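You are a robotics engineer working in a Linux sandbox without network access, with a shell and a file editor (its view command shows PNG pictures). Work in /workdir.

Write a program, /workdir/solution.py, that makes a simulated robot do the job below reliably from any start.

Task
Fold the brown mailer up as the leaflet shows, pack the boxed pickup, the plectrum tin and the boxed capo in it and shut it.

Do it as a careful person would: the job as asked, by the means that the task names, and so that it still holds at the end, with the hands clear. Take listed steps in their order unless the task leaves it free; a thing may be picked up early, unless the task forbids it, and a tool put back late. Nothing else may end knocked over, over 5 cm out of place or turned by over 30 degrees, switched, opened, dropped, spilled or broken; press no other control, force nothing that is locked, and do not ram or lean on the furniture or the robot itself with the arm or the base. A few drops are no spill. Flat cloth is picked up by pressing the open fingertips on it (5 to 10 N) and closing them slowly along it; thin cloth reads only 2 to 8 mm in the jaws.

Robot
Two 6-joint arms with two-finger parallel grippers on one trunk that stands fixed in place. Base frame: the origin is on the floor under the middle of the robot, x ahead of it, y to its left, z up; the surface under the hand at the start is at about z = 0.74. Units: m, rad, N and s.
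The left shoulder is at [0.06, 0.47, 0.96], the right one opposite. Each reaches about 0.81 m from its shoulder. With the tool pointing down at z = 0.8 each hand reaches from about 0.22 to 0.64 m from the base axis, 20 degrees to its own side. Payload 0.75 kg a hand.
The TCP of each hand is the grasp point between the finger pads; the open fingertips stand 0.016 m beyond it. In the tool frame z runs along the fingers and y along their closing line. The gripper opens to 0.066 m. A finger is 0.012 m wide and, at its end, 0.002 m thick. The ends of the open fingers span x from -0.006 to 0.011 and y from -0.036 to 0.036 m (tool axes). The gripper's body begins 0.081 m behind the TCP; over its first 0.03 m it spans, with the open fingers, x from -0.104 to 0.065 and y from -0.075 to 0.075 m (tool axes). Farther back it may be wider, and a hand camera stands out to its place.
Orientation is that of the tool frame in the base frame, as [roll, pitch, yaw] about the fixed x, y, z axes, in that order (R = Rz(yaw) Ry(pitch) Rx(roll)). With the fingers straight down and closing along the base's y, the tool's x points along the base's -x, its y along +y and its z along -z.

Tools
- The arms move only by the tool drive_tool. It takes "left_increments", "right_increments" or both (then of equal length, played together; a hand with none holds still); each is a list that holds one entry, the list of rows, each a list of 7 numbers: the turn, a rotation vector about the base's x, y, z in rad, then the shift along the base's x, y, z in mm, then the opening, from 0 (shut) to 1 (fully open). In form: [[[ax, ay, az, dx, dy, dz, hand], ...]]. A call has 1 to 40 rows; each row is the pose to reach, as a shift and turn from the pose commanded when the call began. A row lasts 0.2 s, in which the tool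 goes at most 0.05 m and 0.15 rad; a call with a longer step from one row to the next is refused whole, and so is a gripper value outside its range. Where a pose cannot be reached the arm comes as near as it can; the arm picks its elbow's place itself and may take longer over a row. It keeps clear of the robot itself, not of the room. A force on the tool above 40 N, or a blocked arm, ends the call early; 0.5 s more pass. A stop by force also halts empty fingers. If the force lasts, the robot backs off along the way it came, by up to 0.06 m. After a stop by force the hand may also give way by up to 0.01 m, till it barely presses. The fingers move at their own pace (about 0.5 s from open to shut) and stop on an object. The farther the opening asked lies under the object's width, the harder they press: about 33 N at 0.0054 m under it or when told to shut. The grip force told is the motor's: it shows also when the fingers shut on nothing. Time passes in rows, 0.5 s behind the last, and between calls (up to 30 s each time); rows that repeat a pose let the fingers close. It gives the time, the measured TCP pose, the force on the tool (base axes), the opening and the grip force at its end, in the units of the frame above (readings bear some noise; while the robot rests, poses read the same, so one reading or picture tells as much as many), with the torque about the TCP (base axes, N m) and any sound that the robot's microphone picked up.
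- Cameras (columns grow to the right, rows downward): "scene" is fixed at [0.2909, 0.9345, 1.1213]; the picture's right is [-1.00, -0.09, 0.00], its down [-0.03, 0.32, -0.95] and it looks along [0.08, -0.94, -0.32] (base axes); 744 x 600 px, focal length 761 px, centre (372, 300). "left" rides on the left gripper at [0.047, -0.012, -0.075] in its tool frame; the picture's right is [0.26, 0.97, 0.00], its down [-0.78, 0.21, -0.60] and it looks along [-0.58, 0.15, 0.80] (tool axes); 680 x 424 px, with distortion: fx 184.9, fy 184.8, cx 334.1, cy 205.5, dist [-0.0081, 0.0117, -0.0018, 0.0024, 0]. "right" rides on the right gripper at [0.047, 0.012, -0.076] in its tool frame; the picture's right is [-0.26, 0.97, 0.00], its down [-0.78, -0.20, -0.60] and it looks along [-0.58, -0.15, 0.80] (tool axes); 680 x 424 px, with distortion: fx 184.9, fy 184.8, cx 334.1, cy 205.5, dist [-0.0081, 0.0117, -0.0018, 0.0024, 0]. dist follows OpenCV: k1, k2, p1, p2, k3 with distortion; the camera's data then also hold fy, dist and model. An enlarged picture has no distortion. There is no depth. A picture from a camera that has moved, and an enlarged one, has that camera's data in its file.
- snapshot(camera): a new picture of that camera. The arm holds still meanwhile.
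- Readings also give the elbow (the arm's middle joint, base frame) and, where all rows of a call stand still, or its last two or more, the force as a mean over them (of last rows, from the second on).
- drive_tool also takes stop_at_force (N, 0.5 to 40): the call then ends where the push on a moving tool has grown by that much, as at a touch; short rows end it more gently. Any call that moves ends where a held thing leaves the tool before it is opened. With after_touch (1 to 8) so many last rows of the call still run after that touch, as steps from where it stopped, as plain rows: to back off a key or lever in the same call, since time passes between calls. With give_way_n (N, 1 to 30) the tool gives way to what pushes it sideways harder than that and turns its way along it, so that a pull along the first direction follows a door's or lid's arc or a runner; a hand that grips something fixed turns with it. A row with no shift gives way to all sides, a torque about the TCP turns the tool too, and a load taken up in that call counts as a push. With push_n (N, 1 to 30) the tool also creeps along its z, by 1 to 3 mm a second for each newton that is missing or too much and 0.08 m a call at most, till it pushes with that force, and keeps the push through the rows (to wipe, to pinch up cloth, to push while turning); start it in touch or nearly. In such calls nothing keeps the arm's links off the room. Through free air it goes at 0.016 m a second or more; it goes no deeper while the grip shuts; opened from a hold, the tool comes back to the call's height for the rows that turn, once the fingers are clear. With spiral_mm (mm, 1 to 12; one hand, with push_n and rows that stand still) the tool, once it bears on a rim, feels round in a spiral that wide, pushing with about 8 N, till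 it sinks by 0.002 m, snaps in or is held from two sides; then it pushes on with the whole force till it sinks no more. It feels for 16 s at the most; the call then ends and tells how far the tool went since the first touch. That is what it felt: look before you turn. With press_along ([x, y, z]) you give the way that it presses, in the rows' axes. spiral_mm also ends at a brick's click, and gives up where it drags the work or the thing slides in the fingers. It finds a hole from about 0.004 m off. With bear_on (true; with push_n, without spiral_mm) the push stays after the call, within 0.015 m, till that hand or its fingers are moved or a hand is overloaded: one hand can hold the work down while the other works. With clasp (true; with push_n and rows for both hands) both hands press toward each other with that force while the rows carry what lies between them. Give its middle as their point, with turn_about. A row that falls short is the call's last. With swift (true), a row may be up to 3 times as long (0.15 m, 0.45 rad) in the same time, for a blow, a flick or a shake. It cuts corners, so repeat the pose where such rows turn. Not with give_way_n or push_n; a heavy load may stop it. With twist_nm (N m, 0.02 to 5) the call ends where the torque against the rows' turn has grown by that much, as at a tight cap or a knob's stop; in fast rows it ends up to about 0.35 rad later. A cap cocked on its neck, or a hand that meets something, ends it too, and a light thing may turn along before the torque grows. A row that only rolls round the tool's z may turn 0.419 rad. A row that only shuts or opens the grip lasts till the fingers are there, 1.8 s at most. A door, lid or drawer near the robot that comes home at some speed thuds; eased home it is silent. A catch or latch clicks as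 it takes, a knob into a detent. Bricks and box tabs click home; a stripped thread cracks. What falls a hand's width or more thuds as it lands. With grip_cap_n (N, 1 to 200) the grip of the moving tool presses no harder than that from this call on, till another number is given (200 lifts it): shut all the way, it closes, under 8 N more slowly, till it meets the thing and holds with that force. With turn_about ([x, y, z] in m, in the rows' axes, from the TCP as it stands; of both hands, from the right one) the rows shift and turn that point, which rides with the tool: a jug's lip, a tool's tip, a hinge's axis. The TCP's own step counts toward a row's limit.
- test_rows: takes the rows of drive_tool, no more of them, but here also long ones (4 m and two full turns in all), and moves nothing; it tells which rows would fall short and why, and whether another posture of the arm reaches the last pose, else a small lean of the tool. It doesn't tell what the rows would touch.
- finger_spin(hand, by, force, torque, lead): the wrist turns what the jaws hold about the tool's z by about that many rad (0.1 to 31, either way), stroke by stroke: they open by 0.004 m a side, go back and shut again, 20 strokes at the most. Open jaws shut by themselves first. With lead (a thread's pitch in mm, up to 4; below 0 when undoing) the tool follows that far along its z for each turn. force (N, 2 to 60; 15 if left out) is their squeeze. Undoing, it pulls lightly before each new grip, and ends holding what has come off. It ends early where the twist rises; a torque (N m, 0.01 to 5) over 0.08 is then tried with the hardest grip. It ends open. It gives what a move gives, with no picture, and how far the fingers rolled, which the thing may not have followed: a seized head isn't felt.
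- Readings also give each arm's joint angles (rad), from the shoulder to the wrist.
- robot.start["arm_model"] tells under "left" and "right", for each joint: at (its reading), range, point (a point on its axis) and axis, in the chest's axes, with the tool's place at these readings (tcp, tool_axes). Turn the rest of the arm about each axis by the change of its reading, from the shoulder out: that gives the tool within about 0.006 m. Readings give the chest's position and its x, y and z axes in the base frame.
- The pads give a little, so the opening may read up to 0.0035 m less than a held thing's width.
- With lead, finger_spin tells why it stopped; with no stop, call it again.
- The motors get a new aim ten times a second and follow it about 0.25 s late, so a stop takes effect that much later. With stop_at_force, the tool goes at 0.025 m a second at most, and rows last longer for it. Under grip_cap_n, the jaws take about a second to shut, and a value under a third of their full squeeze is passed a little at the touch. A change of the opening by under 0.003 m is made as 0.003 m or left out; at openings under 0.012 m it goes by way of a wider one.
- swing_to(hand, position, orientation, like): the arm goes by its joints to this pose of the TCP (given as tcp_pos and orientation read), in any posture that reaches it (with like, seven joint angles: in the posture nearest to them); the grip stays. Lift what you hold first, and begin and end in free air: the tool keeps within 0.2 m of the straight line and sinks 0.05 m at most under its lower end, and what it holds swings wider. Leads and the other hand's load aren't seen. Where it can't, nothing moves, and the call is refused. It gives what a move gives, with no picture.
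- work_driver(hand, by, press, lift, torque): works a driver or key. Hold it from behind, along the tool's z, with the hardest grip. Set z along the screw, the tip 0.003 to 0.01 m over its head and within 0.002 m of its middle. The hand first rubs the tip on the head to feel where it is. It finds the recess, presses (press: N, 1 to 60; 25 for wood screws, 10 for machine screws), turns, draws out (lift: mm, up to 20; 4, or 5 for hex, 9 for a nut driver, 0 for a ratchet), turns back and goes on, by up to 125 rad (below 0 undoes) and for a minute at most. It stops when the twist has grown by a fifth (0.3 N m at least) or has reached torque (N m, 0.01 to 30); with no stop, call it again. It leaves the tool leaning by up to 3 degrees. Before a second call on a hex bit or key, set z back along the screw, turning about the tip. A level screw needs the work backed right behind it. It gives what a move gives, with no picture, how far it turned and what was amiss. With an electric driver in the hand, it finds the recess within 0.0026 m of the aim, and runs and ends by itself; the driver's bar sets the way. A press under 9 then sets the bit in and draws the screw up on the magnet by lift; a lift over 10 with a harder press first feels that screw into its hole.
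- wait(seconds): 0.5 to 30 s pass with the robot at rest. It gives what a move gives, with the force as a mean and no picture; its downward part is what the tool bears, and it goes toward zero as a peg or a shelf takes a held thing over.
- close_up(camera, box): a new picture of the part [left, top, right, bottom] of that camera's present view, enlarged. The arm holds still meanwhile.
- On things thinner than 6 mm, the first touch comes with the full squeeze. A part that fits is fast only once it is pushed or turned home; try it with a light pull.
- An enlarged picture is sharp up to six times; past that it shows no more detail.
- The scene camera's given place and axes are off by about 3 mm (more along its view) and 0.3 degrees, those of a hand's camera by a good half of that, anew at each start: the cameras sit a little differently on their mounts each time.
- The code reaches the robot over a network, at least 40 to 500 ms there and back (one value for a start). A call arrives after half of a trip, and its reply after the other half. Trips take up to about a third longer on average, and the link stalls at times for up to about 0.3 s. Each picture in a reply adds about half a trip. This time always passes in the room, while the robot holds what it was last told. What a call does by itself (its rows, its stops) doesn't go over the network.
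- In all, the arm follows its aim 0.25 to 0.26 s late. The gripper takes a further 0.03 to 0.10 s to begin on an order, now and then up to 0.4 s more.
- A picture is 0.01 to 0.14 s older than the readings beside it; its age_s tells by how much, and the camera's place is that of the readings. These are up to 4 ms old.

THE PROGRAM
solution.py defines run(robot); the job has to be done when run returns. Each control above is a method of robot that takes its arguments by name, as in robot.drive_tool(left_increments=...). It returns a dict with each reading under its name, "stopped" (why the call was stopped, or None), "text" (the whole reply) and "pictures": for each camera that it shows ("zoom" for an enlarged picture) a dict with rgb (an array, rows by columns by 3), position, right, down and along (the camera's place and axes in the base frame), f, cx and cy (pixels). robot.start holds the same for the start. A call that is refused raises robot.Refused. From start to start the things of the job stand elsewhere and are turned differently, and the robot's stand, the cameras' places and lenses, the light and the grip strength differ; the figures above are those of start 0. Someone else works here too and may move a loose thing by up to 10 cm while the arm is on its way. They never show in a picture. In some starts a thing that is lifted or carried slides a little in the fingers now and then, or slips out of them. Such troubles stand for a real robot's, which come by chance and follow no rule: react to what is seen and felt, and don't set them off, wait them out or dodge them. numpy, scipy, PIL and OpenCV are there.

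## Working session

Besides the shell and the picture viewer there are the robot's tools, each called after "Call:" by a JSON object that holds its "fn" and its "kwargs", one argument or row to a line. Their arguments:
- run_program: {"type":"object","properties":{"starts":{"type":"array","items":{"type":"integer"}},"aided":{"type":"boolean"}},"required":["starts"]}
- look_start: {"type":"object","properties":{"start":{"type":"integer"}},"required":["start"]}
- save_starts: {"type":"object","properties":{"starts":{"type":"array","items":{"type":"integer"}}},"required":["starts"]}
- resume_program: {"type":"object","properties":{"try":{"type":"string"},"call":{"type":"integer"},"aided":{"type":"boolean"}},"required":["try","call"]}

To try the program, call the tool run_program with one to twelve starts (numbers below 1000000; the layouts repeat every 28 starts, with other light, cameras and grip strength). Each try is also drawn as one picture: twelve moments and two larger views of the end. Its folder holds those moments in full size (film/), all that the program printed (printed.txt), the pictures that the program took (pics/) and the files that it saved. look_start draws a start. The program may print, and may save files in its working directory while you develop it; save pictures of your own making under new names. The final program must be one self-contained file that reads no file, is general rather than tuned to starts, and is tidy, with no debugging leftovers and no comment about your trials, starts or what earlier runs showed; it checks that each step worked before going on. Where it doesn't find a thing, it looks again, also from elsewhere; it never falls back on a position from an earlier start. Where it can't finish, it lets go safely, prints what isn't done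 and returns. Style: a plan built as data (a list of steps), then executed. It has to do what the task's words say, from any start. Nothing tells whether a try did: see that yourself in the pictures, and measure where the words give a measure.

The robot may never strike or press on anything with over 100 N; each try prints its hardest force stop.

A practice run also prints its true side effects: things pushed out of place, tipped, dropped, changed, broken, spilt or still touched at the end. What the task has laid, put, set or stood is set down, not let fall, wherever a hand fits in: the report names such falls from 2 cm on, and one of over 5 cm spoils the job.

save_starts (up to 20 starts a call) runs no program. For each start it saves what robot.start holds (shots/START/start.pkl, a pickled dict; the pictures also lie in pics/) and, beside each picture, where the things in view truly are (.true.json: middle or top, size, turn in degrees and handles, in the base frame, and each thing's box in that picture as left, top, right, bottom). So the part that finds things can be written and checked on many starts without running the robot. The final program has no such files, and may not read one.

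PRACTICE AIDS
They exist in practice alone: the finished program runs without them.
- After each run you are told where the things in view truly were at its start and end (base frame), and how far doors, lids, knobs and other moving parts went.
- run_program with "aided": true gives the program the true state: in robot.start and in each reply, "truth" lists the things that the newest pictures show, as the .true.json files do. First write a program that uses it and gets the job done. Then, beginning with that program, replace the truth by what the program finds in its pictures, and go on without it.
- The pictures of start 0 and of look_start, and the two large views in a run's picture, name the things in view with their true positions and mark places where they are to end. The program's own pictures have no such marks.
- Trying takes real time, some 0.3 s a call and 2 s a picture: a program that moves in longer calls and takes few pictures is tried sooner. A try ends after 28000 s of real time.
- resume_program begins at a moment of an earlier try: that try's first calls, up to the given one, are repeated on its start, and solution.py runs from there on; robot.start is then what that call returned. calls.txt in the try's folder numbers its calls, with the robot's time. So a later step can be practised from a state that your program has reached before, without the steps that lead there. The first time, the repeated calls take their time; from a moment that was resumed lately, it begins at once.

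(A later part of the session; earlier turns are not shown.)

View /workdir/dev/sheet0.png

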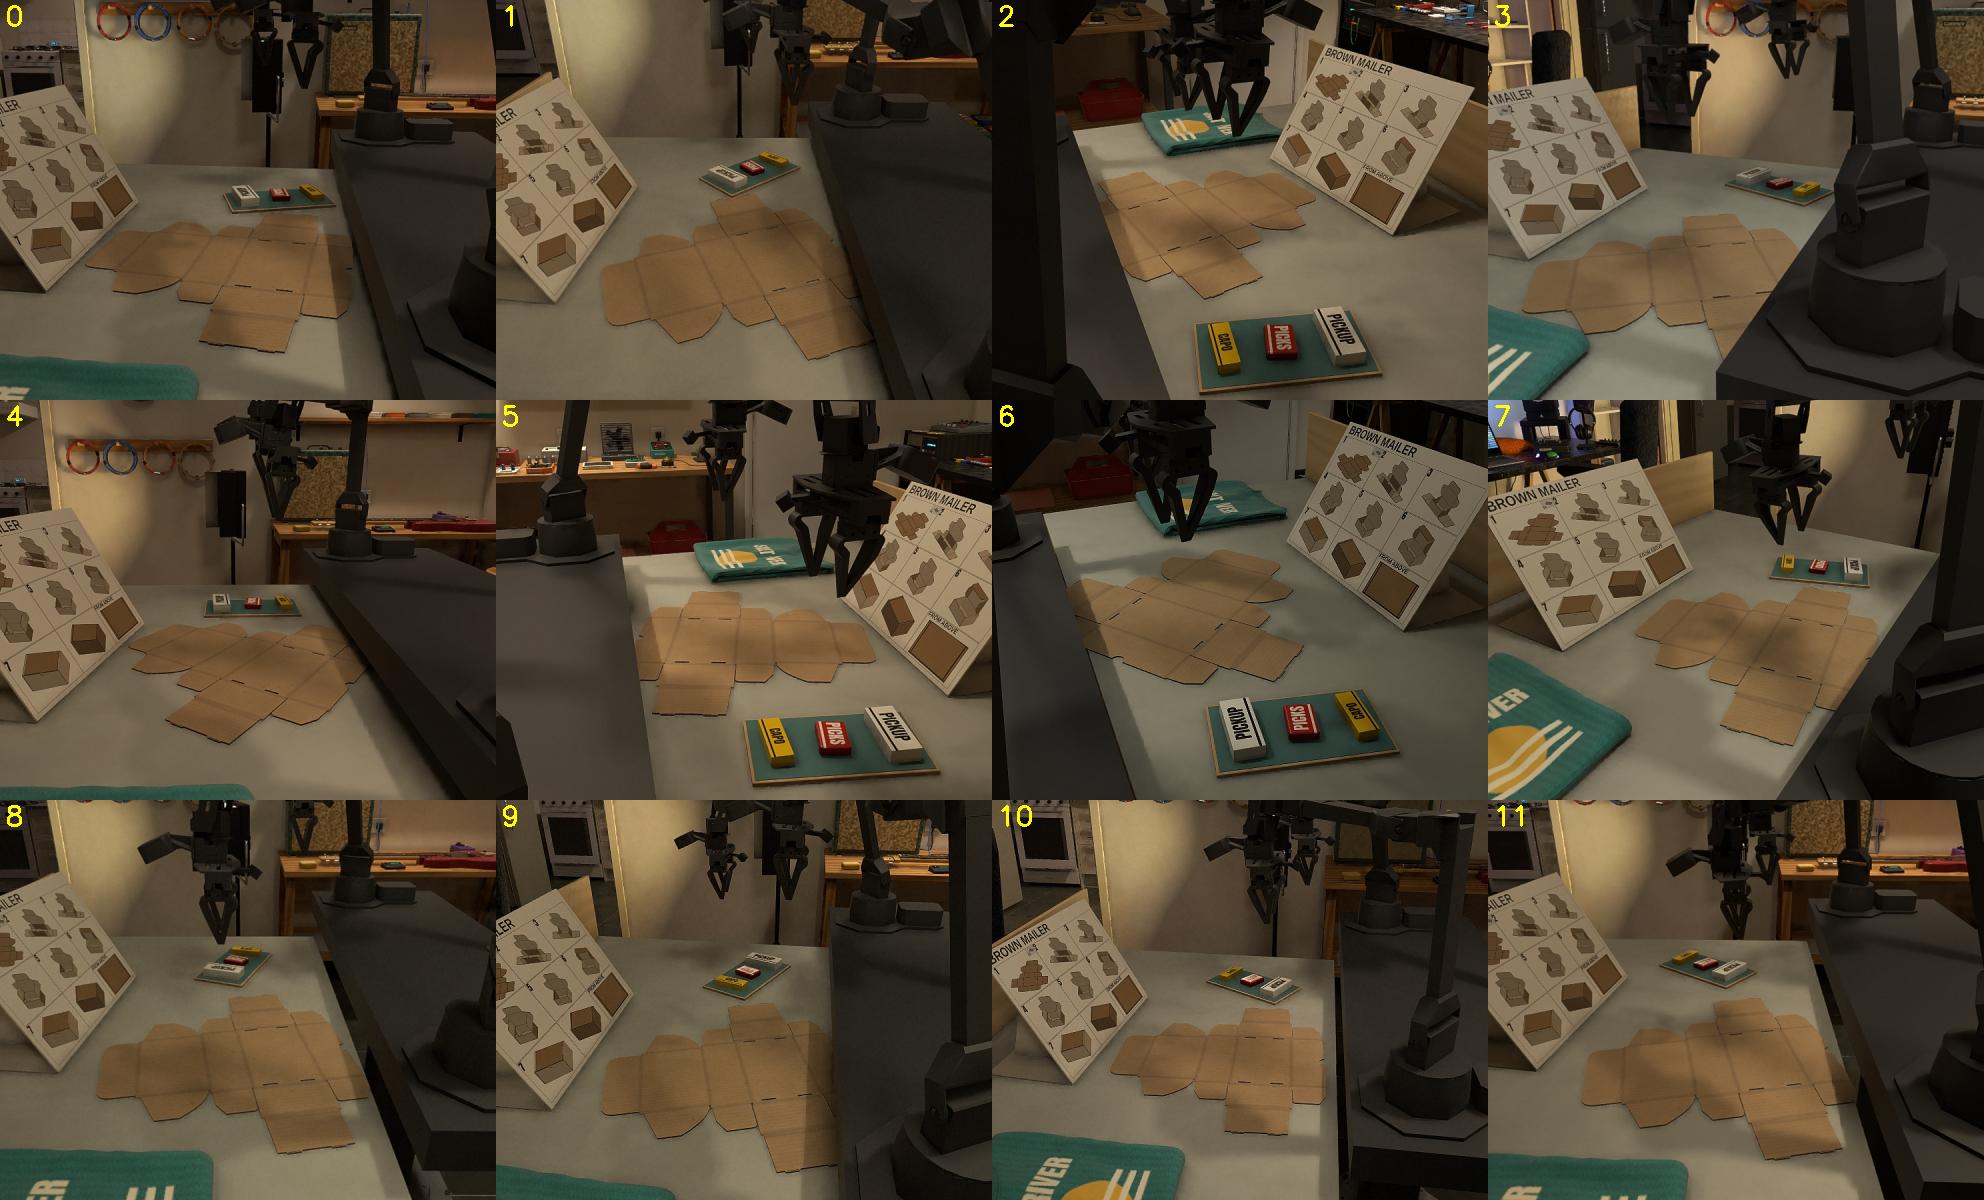

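View /workdir/dev/sheet12.png

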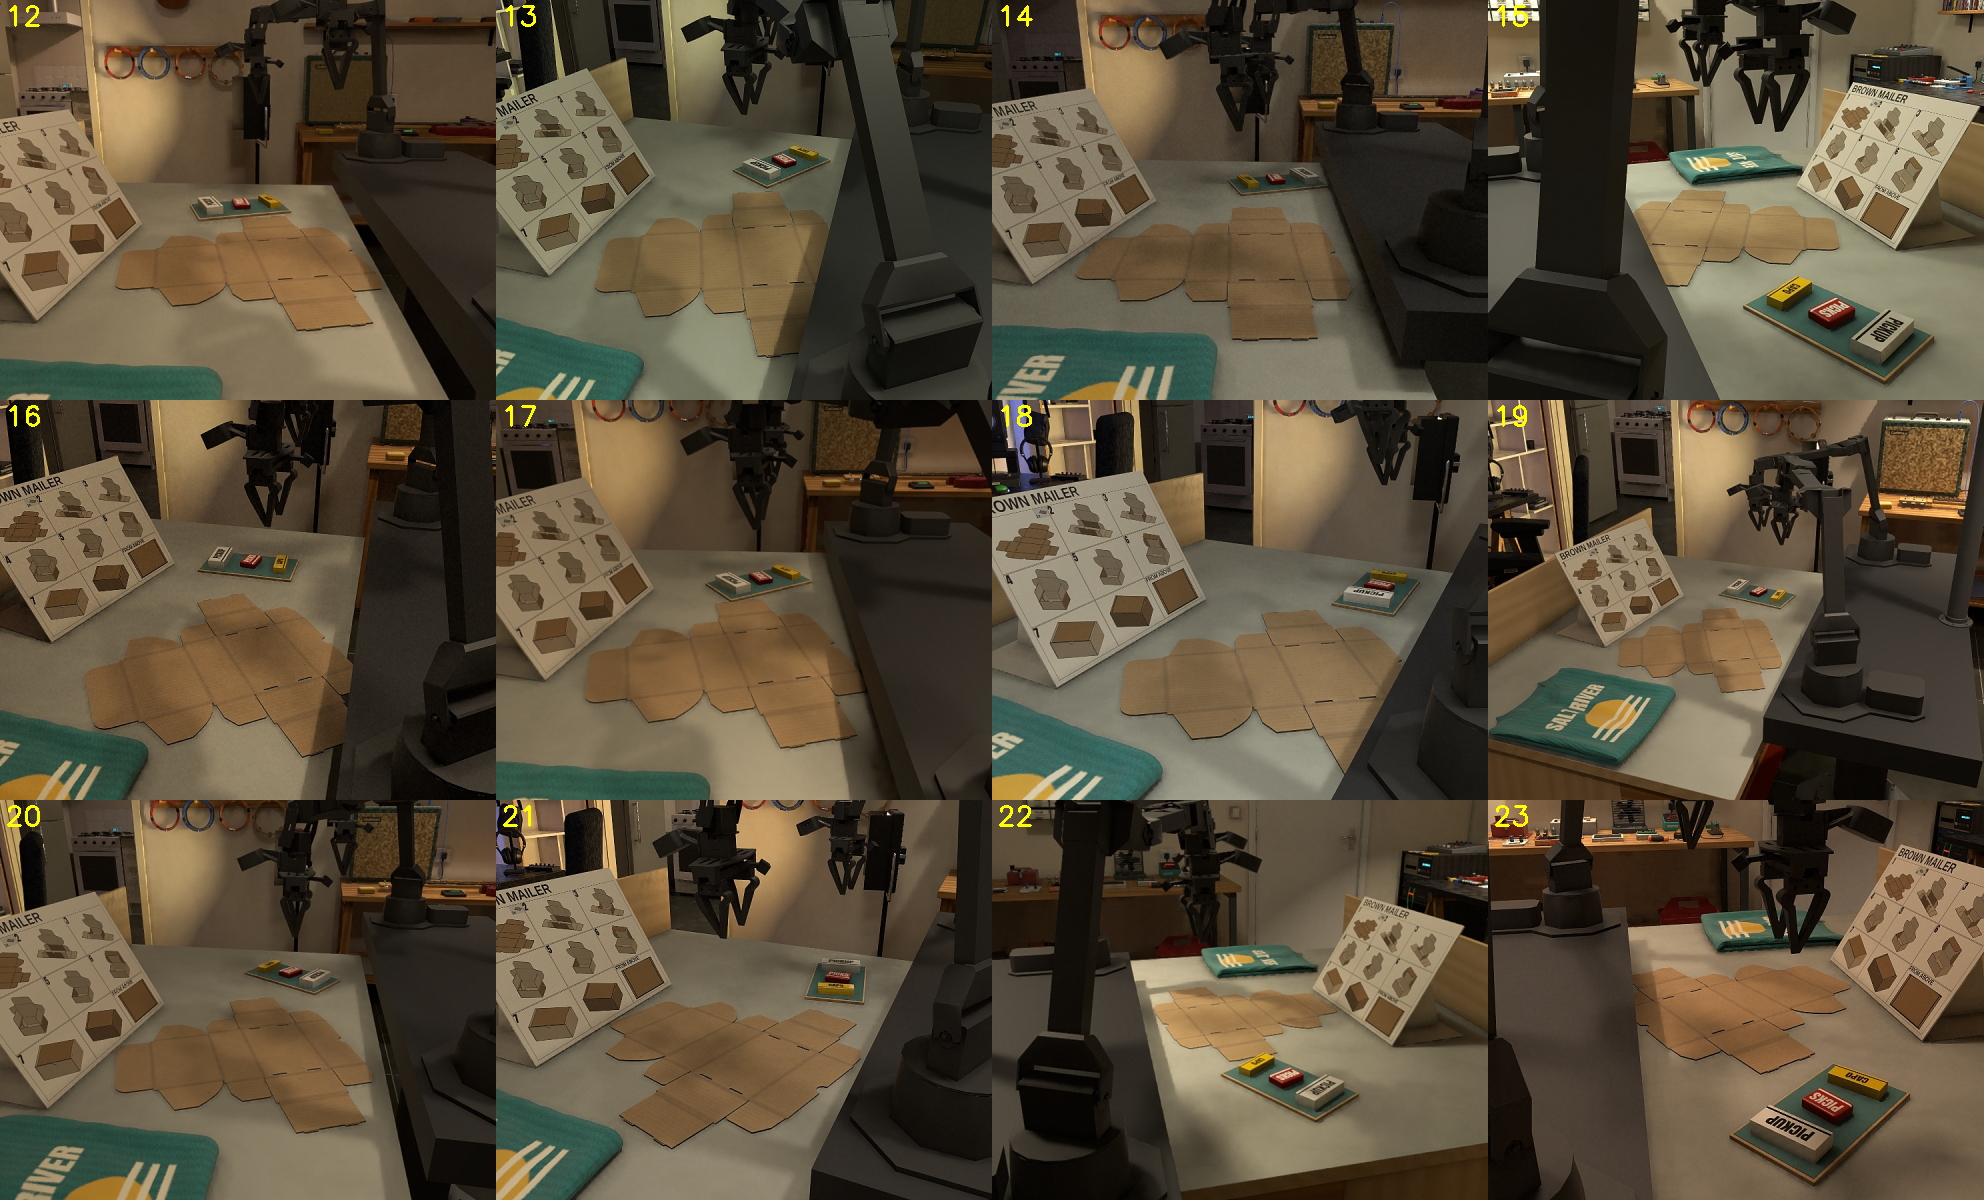

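```bash
cd /workdir; cat > solution.py <<'E'
import numpy as np, json
def run(robot):
    print([a for a in dir(robot) if not a.startswith('_')])
    print(robot.start.keys())
    print(json.dumps(robot.start.get('truth')))
    r=robot.close_up(camera='scene', box=[0,70,320,430])
    print(r['text'])
    for b in ([0,90,120,230],[80,90,200,230],[150,70,270,210],[20,200,140,340],[100,190,220,330],[170,160,290,300],[40,290,160,430],[130,250,250,390]):
        r=robot.close_up(camera='scene', box=b)
    r=robot.close_up(camera='scene', box=[180,280,660,600])
    r=robot.snapshot(camera='left')
    print(json.dumps(r.get('truth')))
E
```

```text
(no output)
```

Call:
{"fn": "run_program", "kwargs": {
  "starts": [18],
  "aided": true
}}

```text
start 18: the program ran to its end; ended at 2 s after 11 calls; force stops 0; side effects: none; picture: runs/003_start18/film.png
truly, at the start (base frame, m): brown mailer middle [0.312, 0.187, 0.741], turned -53.0 degrees; boxed pickup middle [0.333, -0.127, 0.758], turned 2.0 degrees; brown mailer inside top [0.315, 0.19, 0.743], turned -53.0 degrees; plectrum tin middle [0.332, -0.209, 0.756], turned -7.0 degrees; boxed capo middle [0.331, -0.287, 0.756], turned 4.0 degrees; order board middle [0.332, -0.205, 0.744], turned -1.0 degrees; brown mailer right front ear middle [0.311, 0.032, 0.741], turned to -0.0 degrees (shut 90.0, open 0.0); brown mailer right inner wall middle [0.441, 0.02, 0.741], turned to 0.0 degrees (shut 90.0, open 0.0); brown mailer front wall middle [0.235, 0.129, 0.741], turned to 0.0 degrees (shut 90.0, open 0.0); brown mailer right wall top middle [0.417, 0.05, 0.741], turned to 0.0 degrees (shut 90.0, open 0.0); brown mailer right outer wall middle [0.394, 0.081, 0.741], turned to 0.0 degrees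 (shut 90.0, open 0.0); brown mailer left front ear middle [0.162, 0.226, 0.741], turned to -0.0 degrees (shut 90.0, open 0.0); brown mailer back wall middle [0.389, 0.246, 0.741], turned to -0.0 degrees (shut 90.0, open 0.0); brown mailer right back ear middle [0.463, 0.148, 0.741], turned to 0.0 degrees (shut 90.0, open 0.0); brown mailer left outer wall middle [0.231, 0.294, 0.741], turned to 0.0 degrees (shut 90.0, open 0.0); brown mailer left wall top middle [0.207, 0.325, 0.741], turned to 0.0 degrees (shut 90.0, open 0.0)
truly, at the end (base frame, m): brown mailer middle [0.312, 0.187, 0.741], turned -53.0 degrees; boxed pickup middle [0.333, -0.127, 0.758], turned 2.0 degrees; brown mailer inside top [0.315, 0.19, 0.743], turned -53.0 degrees; plectrum tin middle [0.332, -0.209, 0.756], turned -7.0 degrees; boxed capo middle [0.331, -0.287, 0.756], turned 4.0 degrees; order board middle [0.332, -0.205, 0.744], turned -1.0 degrees; brown mailer right front ear middle [0.311, 0.032, 0.741], turned to -0.0 degrees (shut 90.0, open 0.0); brown mailer right inner wall middle [0.441, 0.02, 0.741], turned to 0.0 degrees (shut 90.0, open 0.0); brown mailer front wall middle [0.235, 0.129, 0.741], turned to 0.0 degrees (shut 90.0, open 0.0); brown mailer right wall top middle [0.417, 0.05, 0.741], turned to 0.0 degrees (shut 90.0, open 0.0); brown mailer right outer wall middle [0.394, 0.081, 0.741], turned to 0.0 degrees (shut 90.0, open 0.0); brown mailer left front ear middle [0.162, 0.226, 0.741], turned to -0.0 degrees (shut 90.0, open 0.0); brown mailer back wall middle [0.389, 0.246, 0.741], turned to -0.0 degrees (shut 90.0, open 0.0); brown mailer right back ear middle [0.463, 0.148, 0.741], turned to 0.0 degrees (shut 90.0, open 0.0); brown mailer left outer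 wall middle [0.231, 0.294, 0.741], turned to 0.0 degrees (shut 90.0, open 0.0); brown mailer left wall top middle [0.207, 0.325, 0.741], turned to 0.0 degrees (shut 90.0, open 0.0)
truly, parts that move: brown mailer right front ear turns from 90 (shut) to 0 (open) degrees: -0 at the start, -0 to -0 on the way, -0 at the end; brown mailer right inner wall turns from 90 (shut) to 0 (open) degrees: 0 at the start, 0 to 0 on the way, 0 at the end; brown mailer front wall turns from 90 (shut) to 0 (open) degrees: 0 at the start, 0 to 0 on the way, 0 at the end; brown mailer right wall top turns from 90 (shut) to 0 (open) degrees: 0 at the start, 0 to 0 on the way, 0 at the end; brown mailer right outer wall turns from 90 (shut) to 0 (open) degrees: 0 at the start, 0 to 0 on the way, 0 at the end; brown mailer left front ear turns from 90 (shut) to 0 (open) degrees: -0 at the start, -0 to -0 on the way, -0 at the end; brown mailer back wall turns from 90 (shut) to 0 (open) degrees: -0 at the start, -0 to -0 on the way, -0 at the end; brown mailer right back ear turns from 90 (shut) to 0 (open) degrees: 0 at the start, 0 to 0 on the way, 0 at the end
[0.152, 0.096], "yaw": -53.0}, {"name": "plectrum tin", "centre": [0.332, -0.209, 0.756], "size": [0.058, 0.042, 0.016], "yaw": -7.0, "tilt": 0, "foot_top_z": [0.748, 0.764]}, {"name": "boxed capo", "centre": [0.331, -0.287, 0.756], "size": [0.08, 0.03, 0.017], "yaw": 4.0, "tilt": 0, "foot_top_z": [0.748, 0.765]}, {"name": "order board", "centre": [0.332, -0.205, 0.744], "size": [0.13, 0.24, 0.008], "yaw": -1.0, "tilt": 0, "foot_top_z": [0.74, 0.748]}, {"name": "brown mailer right front ear", "centre": [0.311, 0.032, 0.741], "handles": [[0.327, 0.017, 0.741]], "moves": "turns", "axis": [-0.79, -0.61, 0.0], "pivot": [0.292, 0.053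, 0.741], "now": -0.0, "shut_open": [90.0, 0.0]}, {"name": "brown mailer right inner wall", "centre": [0.441, 0.02, 0.741], "handles": [[0.457, -0.002, 0.741]], "moves": "turns", "axis": [-0.79, -0.61, 0.0], "pivot": [0.419, 0.047, 0.741], "now": 0.0, "shut_open": [90.0, 0.0]}, {"name": "brown mailer front wall", "centre": [0.235, 0.129, 0.741], "moves": "turns", "axis": [-0.61, 0.79, 0.0], "pivot": [0.263, 0.15, 0.741], "now": 0.0, "shut_open": [90.0, 0.0]}, {"name": "brown mailer right wall top", "centre": [0.417, 0.05, 0.741], "moves": "turns", "axis": [-0.79, -0.61, 0.0], "pivot": [0.415, 0.053, 0.741], "now": 0.0, "shut_open": [90.0, 0.0]}, {"name": "brown mailer right outer wall", "centre": [0.394, 0.081, 0.741], "moves": "turns", "axis": [-0.79, -0.61, 0.0], "pivot": [0.372, 0.109, 0.741], "now": 0.0, "shut_open": [90.0, 0.0]}, {"name": "brown mailer left front ear", "centre": [0.162, 0.226, 0.741], "handles": [[0.152, 0.246, 0.741]], "moves": "turns", "axis": [0.79, 0.61, 0.0], "pivot": [0.177, 0.203, 0.741], "now": -0.0, "shut_open": [90.0, 0.0]}, {"name": "brown mailer back wall", "centre": [0.389, 0.246, 0.741], "moves": "turns", "axis": [0.61, -0.79, 0.0], "pivot": [0.361, 0.225, 0.741], "now": -0.0, "shut_open": [90.0, 0.0]}, {"name": "brown mailer right back ear", "centre": [0.463, 0.148, 0.741], "handles": [[0.473, 0.128, 0.741]], "moves": "turns", "axis": [-0.79, -0.61, 0.0], "pivot": [0.448, 0.171, 0.741], "now": 0.0, "shut_open": [90.0, 0.0]}, {"name": "brown mailer left outer wall", "centre": [0.231, 0.294, 0.741], "moves": "turns", "axis": [0.79, 0.61, 0.0], "pivot": [0.252, 0.265, 0.741], "now": 0.0, "shut_open": [90.0, 0.0]}, {"name": "brown mailer left wall top", "centre": [0.207, 0.325, 0.741], "moves": "turns", "axis": [0.79, 0.61, 0.0], "pivot":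 [0.209, 0.322, 0.741], "now": 0.0, "shut_open": [90.0, 0.0]}]
```

```bash
cd /workdir; ls runs/003_start18 runs/003_start18/*/; head -c 600 runs/003_start18/printed.txt; cat runs/003_start18/calls.txt; python3 -c "
import cv2,glob,numpy as np
fs=sorted(glob.glob('runs/003_start18/pics/*zoom*.png'))
ims=[cv2.imread(f) for f in fs]
print([(f,i.shape) for f,i in zip(fs,ims)])
L=[cv2.convertScaleAbs(cv2.resize(i,(480,560)),alpha=1.5) for i in ims[1:9]]
cv2.imwrite('dev/leaf.png',np.vstack([np.hstack(L[:4]),np.hstack(L[4:])]))
"
```

```text
runs/003_start18:
calls.txt
film
film.png
pics
printed.txt
solution.py

runs/003_start18/film/:
00_0s.png
01_0s.png
02_0s.png
03_0s.png
04_0s.png
05_0s.png
06_2s.png
07_2s.png
08_2s.png
09_2s.png
10_2s.png
11_2s.png

runs/003_start18/pics/:
000_left.json
000_left.png
000_right.json
000_right.png
000_scene.json
000_scene.png
001_zoom.json
001_zoom.png
002_zoom.json
002_zoom.png
003_zoom.json
003_zoom.png
004_zoom.json
004_zoom.png
005_zoom.json
005_zoom.png
006_zoom.json
006_zoom.png
007_zoom.json
007_zoom.png
008_zoom.json
008_zoom.png
009_zoom.json
009_zoom.png
010_zoom.json
010_zoom.png
011_left.json
011_left.png
['Refused', 'start']
dict_keys(['stopped', 'text', 'time_s', 'left_tcp_pos', 'left_orientation', 'left_contact_force', 'left_torque', 'left_finger_gap', 'left_finger_force', 'left_joint angles', 'left_elbow', 'right_tcp_pos', 'right_orientation', 'right_contact_force', 'right_torque', 'right_finger_gap', 'right_finger_force', 'right_joint angles', 'right_elbow', 'chest position', 'chest axes', 'truth', 'pictures', 'arm_model'])
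[{"name": "brown mailer", "centre": [0.312, 0.187, 0.741], "size": [0.196, 0.123, 0.003], "yaw": -53.0, "tilt": 0, "foot_top_z": [0.74, 0.743]}, {"name": "boxed pickup"1 0.1 s close_up
2 0.3 s close_up
3 0.4 s close_up
4 0.6 s close_up
5 0.8 s close_up
6 0.9 s close_up
7 1.1 s close_up
8 1.3 s close_up
9 1.4 s close_up
10 1.6 s close_up
11 1.8 s snapshot
[('runs/003_start18/pics/001_zoom.png', (600, 744, 3)), ('runs/003_start18/pics/002_zoom.png', (600, 744, 3)), ('runs/003_start18/pics/003_zoom.png', (600, 744, 3)), ('runs/003_start18/pics/004_zoom.png', (600, 744, 3)), ('runs/003_start18/pics/005_zoom.png', (600, 744, 3)), ('runs/003_start18/pics/006_zoom.png', (600, 744, 3)), ('runs/003_start18/pics/007_zoom.png', (600, 744, 3)), ('runs/003_start18/pics/008_zoom.png', (600, 744, 3)), ('runs/003_start18/pics/009_zoom.png', (600, 744, 3)), ('runs/003_start18/pics/010_zoom.png', (600, 744, 3))]
```

View /workdir/dev/leaf.png

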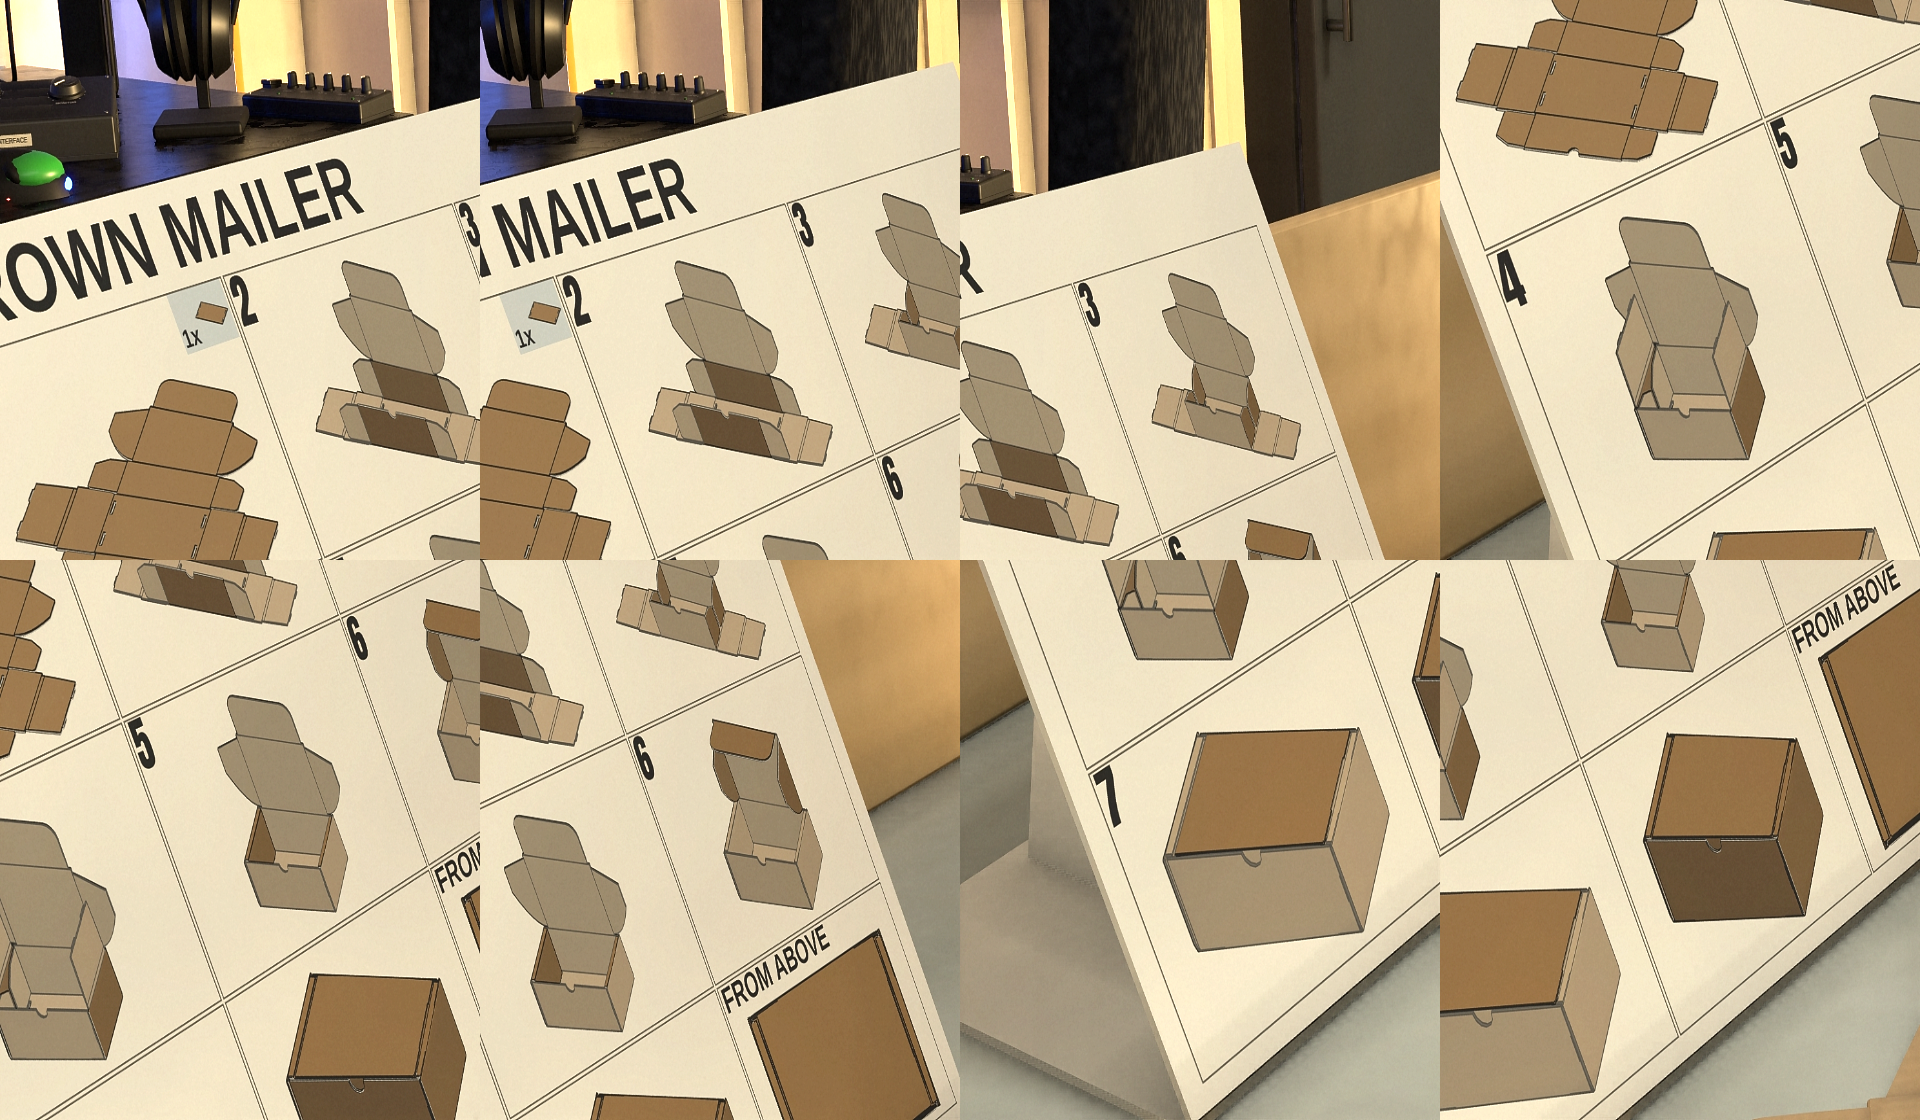

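```bash
cd /workdir; cat > dev/rect.py <<'E'
import cv2, numpy as np, json, pickle,sys
def load(png):
    p=json.load(open(png[:-4]+'.json')); p={k:(np.array(v) if isinstance(v,list) else v) for k,v in p.items()}
    p['rgb']=cv2.imread(png)[:,:,::-1].copy(); return p
def project(p,P):
    d=np.asarray(P,float)-p['position']
    x=d@p['right'];y=d@p['down'];z=d@p['along']
    z=np.where(z>1e-4,z,1e-4)
    x=x/z;y=y/z
    if 'dist' in p and p['dist'] is not None:
        k1,k2,p1,p2,k3=p['dist']; r2=np.minimum(x*x+y*y,9); g=1+k1*r2+k2*r2*r2+k3*r2**3
        x,y=x*g+2*p1*x*y+p2*(r2+2*x*x), y*g+p1*(r2+2*y*y)+2*p2*x*y
    return np.stack([p['f']*x+p['cx'],p.get('fy',p['f'])*y+p['cy']],-1)
def rect(p,c,yaw,z=0.743,xr=(-.16,.36),yr=(-.24,.24),res=.0004):
    # u toward lid, v to the left
    a=np.radians(yaw+90); U=np.array([np.cos(a),np.sin(a),0]);V=np.array([-np.sin(a),np.cos(a),0])
    us=np.arange(xr[1],xr[0],-res); vs=np.arange(yr[1],yr[0],-res)
    P=np.array([c[0],c[1],z])+us[:,None,None]*U+vs[None,:,None]*V
    uv=project(p,P).astype(np.float32)
    return cv2.remap(p['rgb'],uv[...,0]-.5,uv[...,1]-.5,cv2.INTER_CUBIC)
def grid(im,xr=(-.16,.36),yr=(-.24,.24),res=.0004):
    im=im.copy()
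    for u in np.arange(np.ceil(xr[0]/.02)*.02,xr[1],.02):
        r=int((xr[1]-u)/res); cv2.line(im,(0,r),(20,r),(255,255,0),1); cv2.putText(im,'%d'%round(u*1000),(22,r+4),0,.4,(255,255,0))
        for v in np.arange(np.ceil(yr[0]/.02)*.02,yr[1],.02):
            cv2.circle(im,(int((yr[1]-v)/res),r),1,(0,255,255),-1)
    for v in np.arange(np.ceil(yr[0]/.02)*.02,yr[1],.02):
        c=int((yr[1]-v)/res); cv2.putText(im,'%d'%round(v*1000),(c-12,12),0,.4,(255,255,0))
    return im
if __name__=='__main__':
    p=load('shots/11/pics/000_scene.png')
    im=rect(p,[0.338,0.235],-77)
    cv2.imwrite('dev/r.png',grid(cv2.convertScaleAbs(im,alpha=1.5))[:,:,::-1])
    T={}
    for s in range(28):
      for c in ['scene','left','right']:
        th=json.load(open(f'shots/{s}/pics/000_{c}.true.json'))['things']
        m=[t for t in th if t['name']=='brown mailer']
        if not m: continue
        m=m[0]; a=np.radians(m['yaw']+90); R=np.array([[np.cos(a),np.sin(a),0],[-np.sin(a),np.cos(a),0],[0,0,1]])
        for t in th:
            if 'pivot' in t:
                T.setdefault(t['name'],[]).append(np.r_[R@(np.array(t['centre'])-m['centre']),R@(np.array(t['pivot'])-m['centre']),R@(np.array(t.get('handles',[m['centre']])[0])-m['centre'])])
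    for n in T: print(n,len(T[n]),np.round(np.mean(T[n],0)*1000,1))
E
python3 dev/rect.py
```

```text
brown mailer right outer wall 84 [  -0.2 -133.9    0.    -0.2  -98.3    0.     0.     0.     0. ]
brown mailer right front ear 69 [ -96.  -122.6    0.   -98.1  -94.8    0.   -92.  -144.2    0. ]
brown mailer right wall top 75 [  -0.4 -172.9    0.    -0.4 -169.4    0.     0.     0.     0. ]
brown mailer front wall 84 [-96.8   0.1   0.  -61.6   0.1   0.    0.    0.    0. ]
brown mailer right back ear 78 [  95.5 -122.7    0.    97.5  -95.1    0.    91.4 -144.6    0. ]
brown mailer right inner wall 66 [-2.000e-01 -2.110e+02  0.000e+00 -2.000e-01 -1.761e+02  0.000e+00
 -2.000e-01 -2.384e+02  0.000e+00]
brown mailer back wall 84 [97.1 -0.1  0.  61.4 -0.1  0.   0.   0.   0. ]
brown mailer left front ear 54 [-95.5 122.6   0.  -97.7  94.9   0.  -91.6 144.4   0. ]
brown mailer left outer wall 66 [0.000e+00 1.341e+02 0.000e+00 1.000e-01 9.830e+01 0.000e+00 0.000e+00
 0.000e+00 0.000e+00]
brown mailer right lid wing 36 [ 192.7 -113.6    0.   190.7  -86.8    0.   204.7 -141.     0. ]
brown mailer left back ear 72 [ 95.7 122.5   0.   97.8  94.8   0.   91.8 144.4   0. ]
brown mailer lid 42 [1.924e+02 1.000e-01 0.000e+00 1.324e+02 0.000e+00 0.000e+00 0.000e+00
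 0.000e+00 0.000e+00]
brown mailer left wall top 30 [-1.000e-01  1.732e+02  0.000e+00 -2.000e-01  1.694e+02  0.000e+00
  0.000e+00  0.000e+00  0.000e+00]
brown mailer left inner wall 3 [ -1.7 211.2   0.   -1.3 176.5   0.   -1.5 238.7   0. ]
brown mailer left lid wing 9 [192.6 113.9   0.  190.7  87.4   0.  204.6 141.5   0. ]
brown mailer tuck flap 3 [283.6   1.8   0.  252.    1.3   0.  308.1   2.5   0. ]
```

View /workdir/dev/r.png

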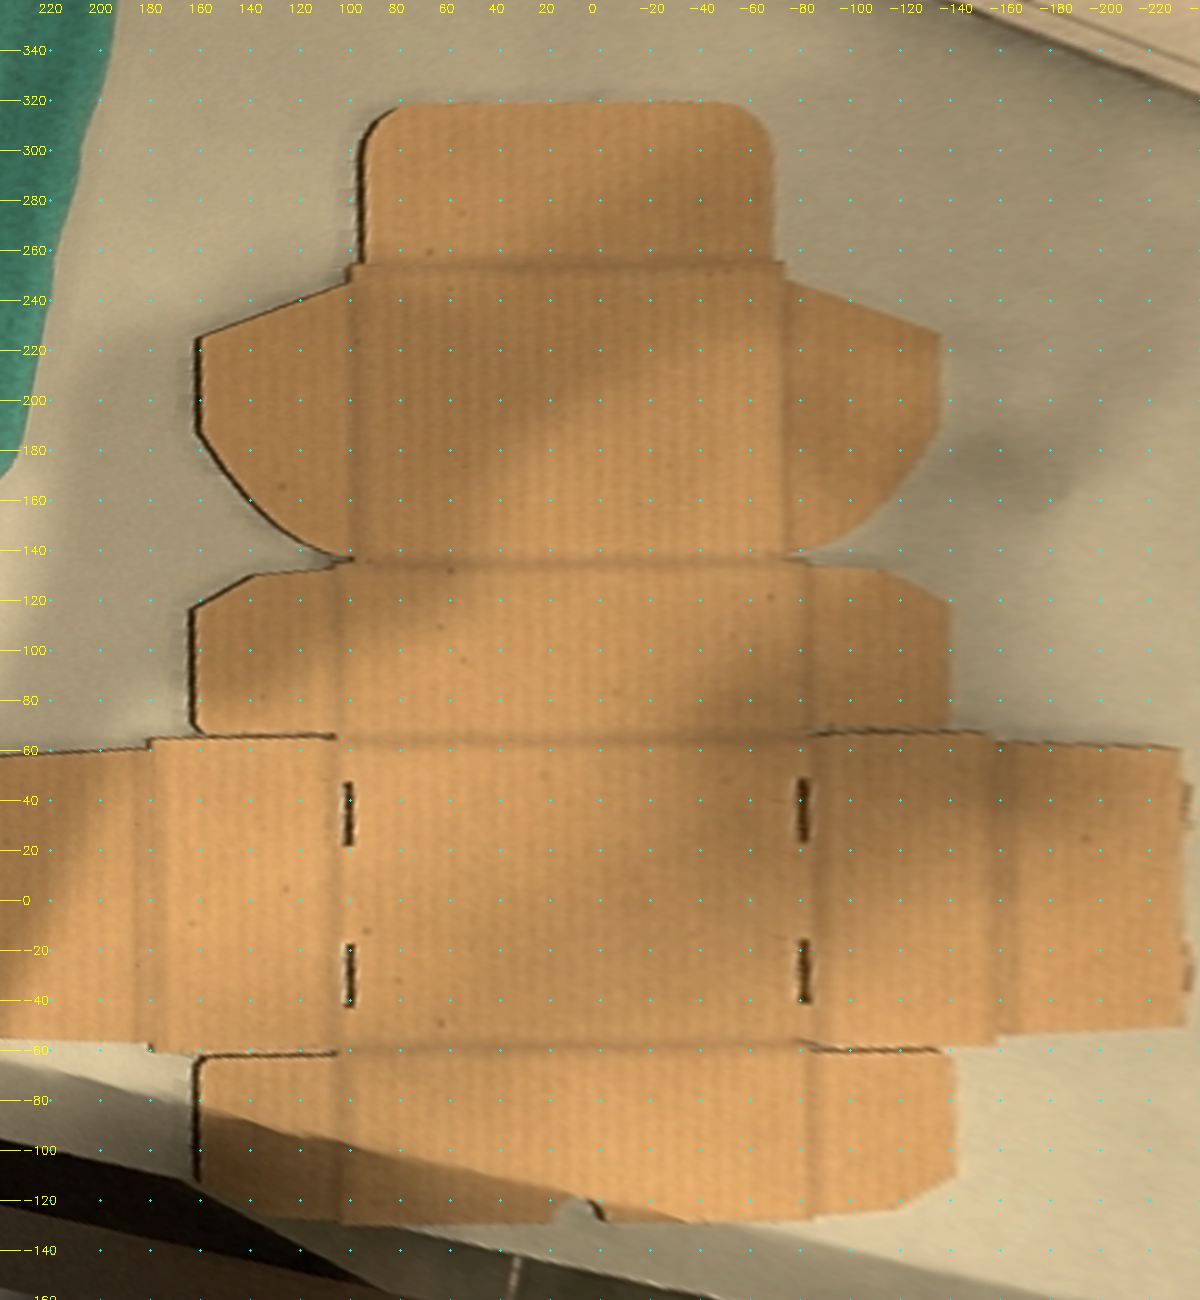

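```bash
cd /workdir
python3 -c "import mujoco" ; pip list 2>/dev/null | head -40; which gcc g++ cc
cat > dev/lib0.py <<'E'
import numpy as np, json, time
from scipy.spatial.transform import Rotation as Rot
np.set_printoptions(precision=4, suppress=True, linewidth=200)
DOWN=np.diag([-1.,1,-1])
def rv(v): return Rot.from_rotvec(np.asarray(v,float)).as_matrix()
def logR(R): return Rot.from_matrix(R).as_rotvec()
def Rz(a): return rv([0,0,np.radians(a)])
def Ry(a): return rv([0,np.radians(a),0])
def Rx(a): return rv([np.radians(a),0,0])
class Bot:
    def __init__(s,robot,cmd=None):
        s.r=robot; s.last=robot.start
        s.cmd={h:[*s.read(h),min(1,s.last[h+'_finger_gap']/.066)] for h in('left','right')}
        if cmd: s.cmd={h:[np.array(c[0]),np.array(c[1]),c[2]] for h,c in cmd.items()}
    def read(s,h): return np.array(s.last[h+'_tcp_pos']),Rot.from_euler('xyz',s.last[h+'_orientation']).as_matrix()
    def go(s,v=.04,w=.12,hold=0,opts={},**T):
        paths={h:(t if isinstance(t,list) else [t]) for h,t in T.items()}
        n=len(next(iter(paths.values())))
        cur={h:s.cmd[h] for h in paths}; rows={h:[] for h in paths}
        for i in range(n):
            tg={h:[c if x is None else x for c,x in zip(cur[h],paths[h][i])] for h in paths}
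            k=max(1,*[int(np.ceil(max(np.linalg.norm(tg[h][0]-cur[h][0])/v,np.linalg.norm(logR(tg[h][1]@cur[h][1].T))/w))) for h in paths])
            for h in paths:
                d=logR(tg[h][1]@cur[h][1].T)
                for j in range(1,k+1):
                    rows[h].append([cur[h][0]+(tg[h][0]-cur[h][0])*j/k, rv(d*j/k)@cur[h][1], cur[h][2]+(tg[h][2]-cur[h][2])*j/k])
            cur=tg
        for h in rows: rows[h]+=[rows[h][-1]]*hold
        N=len(next(iter(rows.values())))
        for a in range(0,N,40):
            kw={h+'_increments':[[[*map(float,logR(R@s.cmd[h][1].T)),*map(float,(p-s.cmd[h][0])*1000),float(g)] for p,R,g in rows[h][a:a+40]]] for h in rows}
            s.last=s.r.drive_tool(**kw,**opts)
            for h in rows: s.cmd[h]=rows[h][a:a+40][-1]
            if s.last['stopped']:
                print('STOP',s.last['stopped']); break
        return s.last
    def show(s,tag=''):
        for h in('left','right'):
            p,R=s.read(h)
            print(tag,h[0],'p',p,'err',np.round((p-s.cmd[h][0])*1000,1),np.round(np.degrees(logR(R@s.cmd[h][1].T)),1),'F',s.last[h+'_contact_force'],'gap',s.last[h+'_finger_gap'])
    def angles(s,r=None):
        r=r or s.last
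        o=[]
        for t in r.get('truth',[]):
            if t['name']=='brown mailer': o.append('M%s y%s t%s'%(t['centre'],t['yaw'],t['tilt']))
            elif 'now' in t: o.append(''.join(w[0] for w in t['name'].split()[2:]).upper()+'=%.0f'%t['now'])
        print('   ',' '.join(o))
    def dump(s):
        print('CMD',json.dumps({h:[np.round(c[0],5).tolist(),np.round(c[1],6).tolist(),c[2]] for h,c in s.cmd.items()}))
E
cat > dev/e1.py <<'E'
def run(robot):
    import os
    print(os.getcwd(), os.listdir('.'))
    b=Bot(robot)
    t=time.time()
    r=b.go(left=(np.array([.33,.12,.85]),DOWN,1.),right=(np.array([.33,-.12,.85]),DOWN@Rz(90),1.))
    print(r['text']); print(r.keys(), r['pictures'].keys(), time.time()-t)
    b.show(); b.angles()
    t=time.time()
    robot.close_up(camera='scene',box=[250,50,550,400]); print(time.time()-t)
    r=b.go(left=(np.array([.33,.12,.80]),DOWN@Rz(-90),1.),right=(np.array([.33,-.12,.95]),DOWN,0.)); b.show()
    robot.close_up(camera='scene',box=[250,100,550,450])
    r=b.go(left=(np.array([.33,.12,.80]),DOWN,0.),hold=3); b.show()
    robot.close_up(camera='scene',box=[250,100,550,450])
    robot.snapshot(camera='left')
    r=b.go(left=(np.array([.33,.12,.74]),DOWN,0.),v=.005,opts=dict(stop_at_force=8)); b.show(); print(r['text'])
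    for i in range(5):
        r=b.go(left=(b.cmd['left'][0]-[0,0,.003],None,None),hold=2); b.show()
    robot.close_up(camera='scene',box=[250,100,550,450])
    robot.snapshot(camera='left')
E
cat dev/lib0.py dev/e1.py > solution.py
```

```text
which: no gcc in (/usr/local/sbin:/usr/local/bin:/usr/sbin:/usr/bin:/sbin:/bin)
which: no g++ in (/usr/local/sbin:/usr/local/bin:/usr/sbin:/usr/bin:/sbin:/bin)
which: no cc in (/usr/local/sbin:/usr/local/bin:/usr/sbin:/usr/bin:/sbin:/bin)
```

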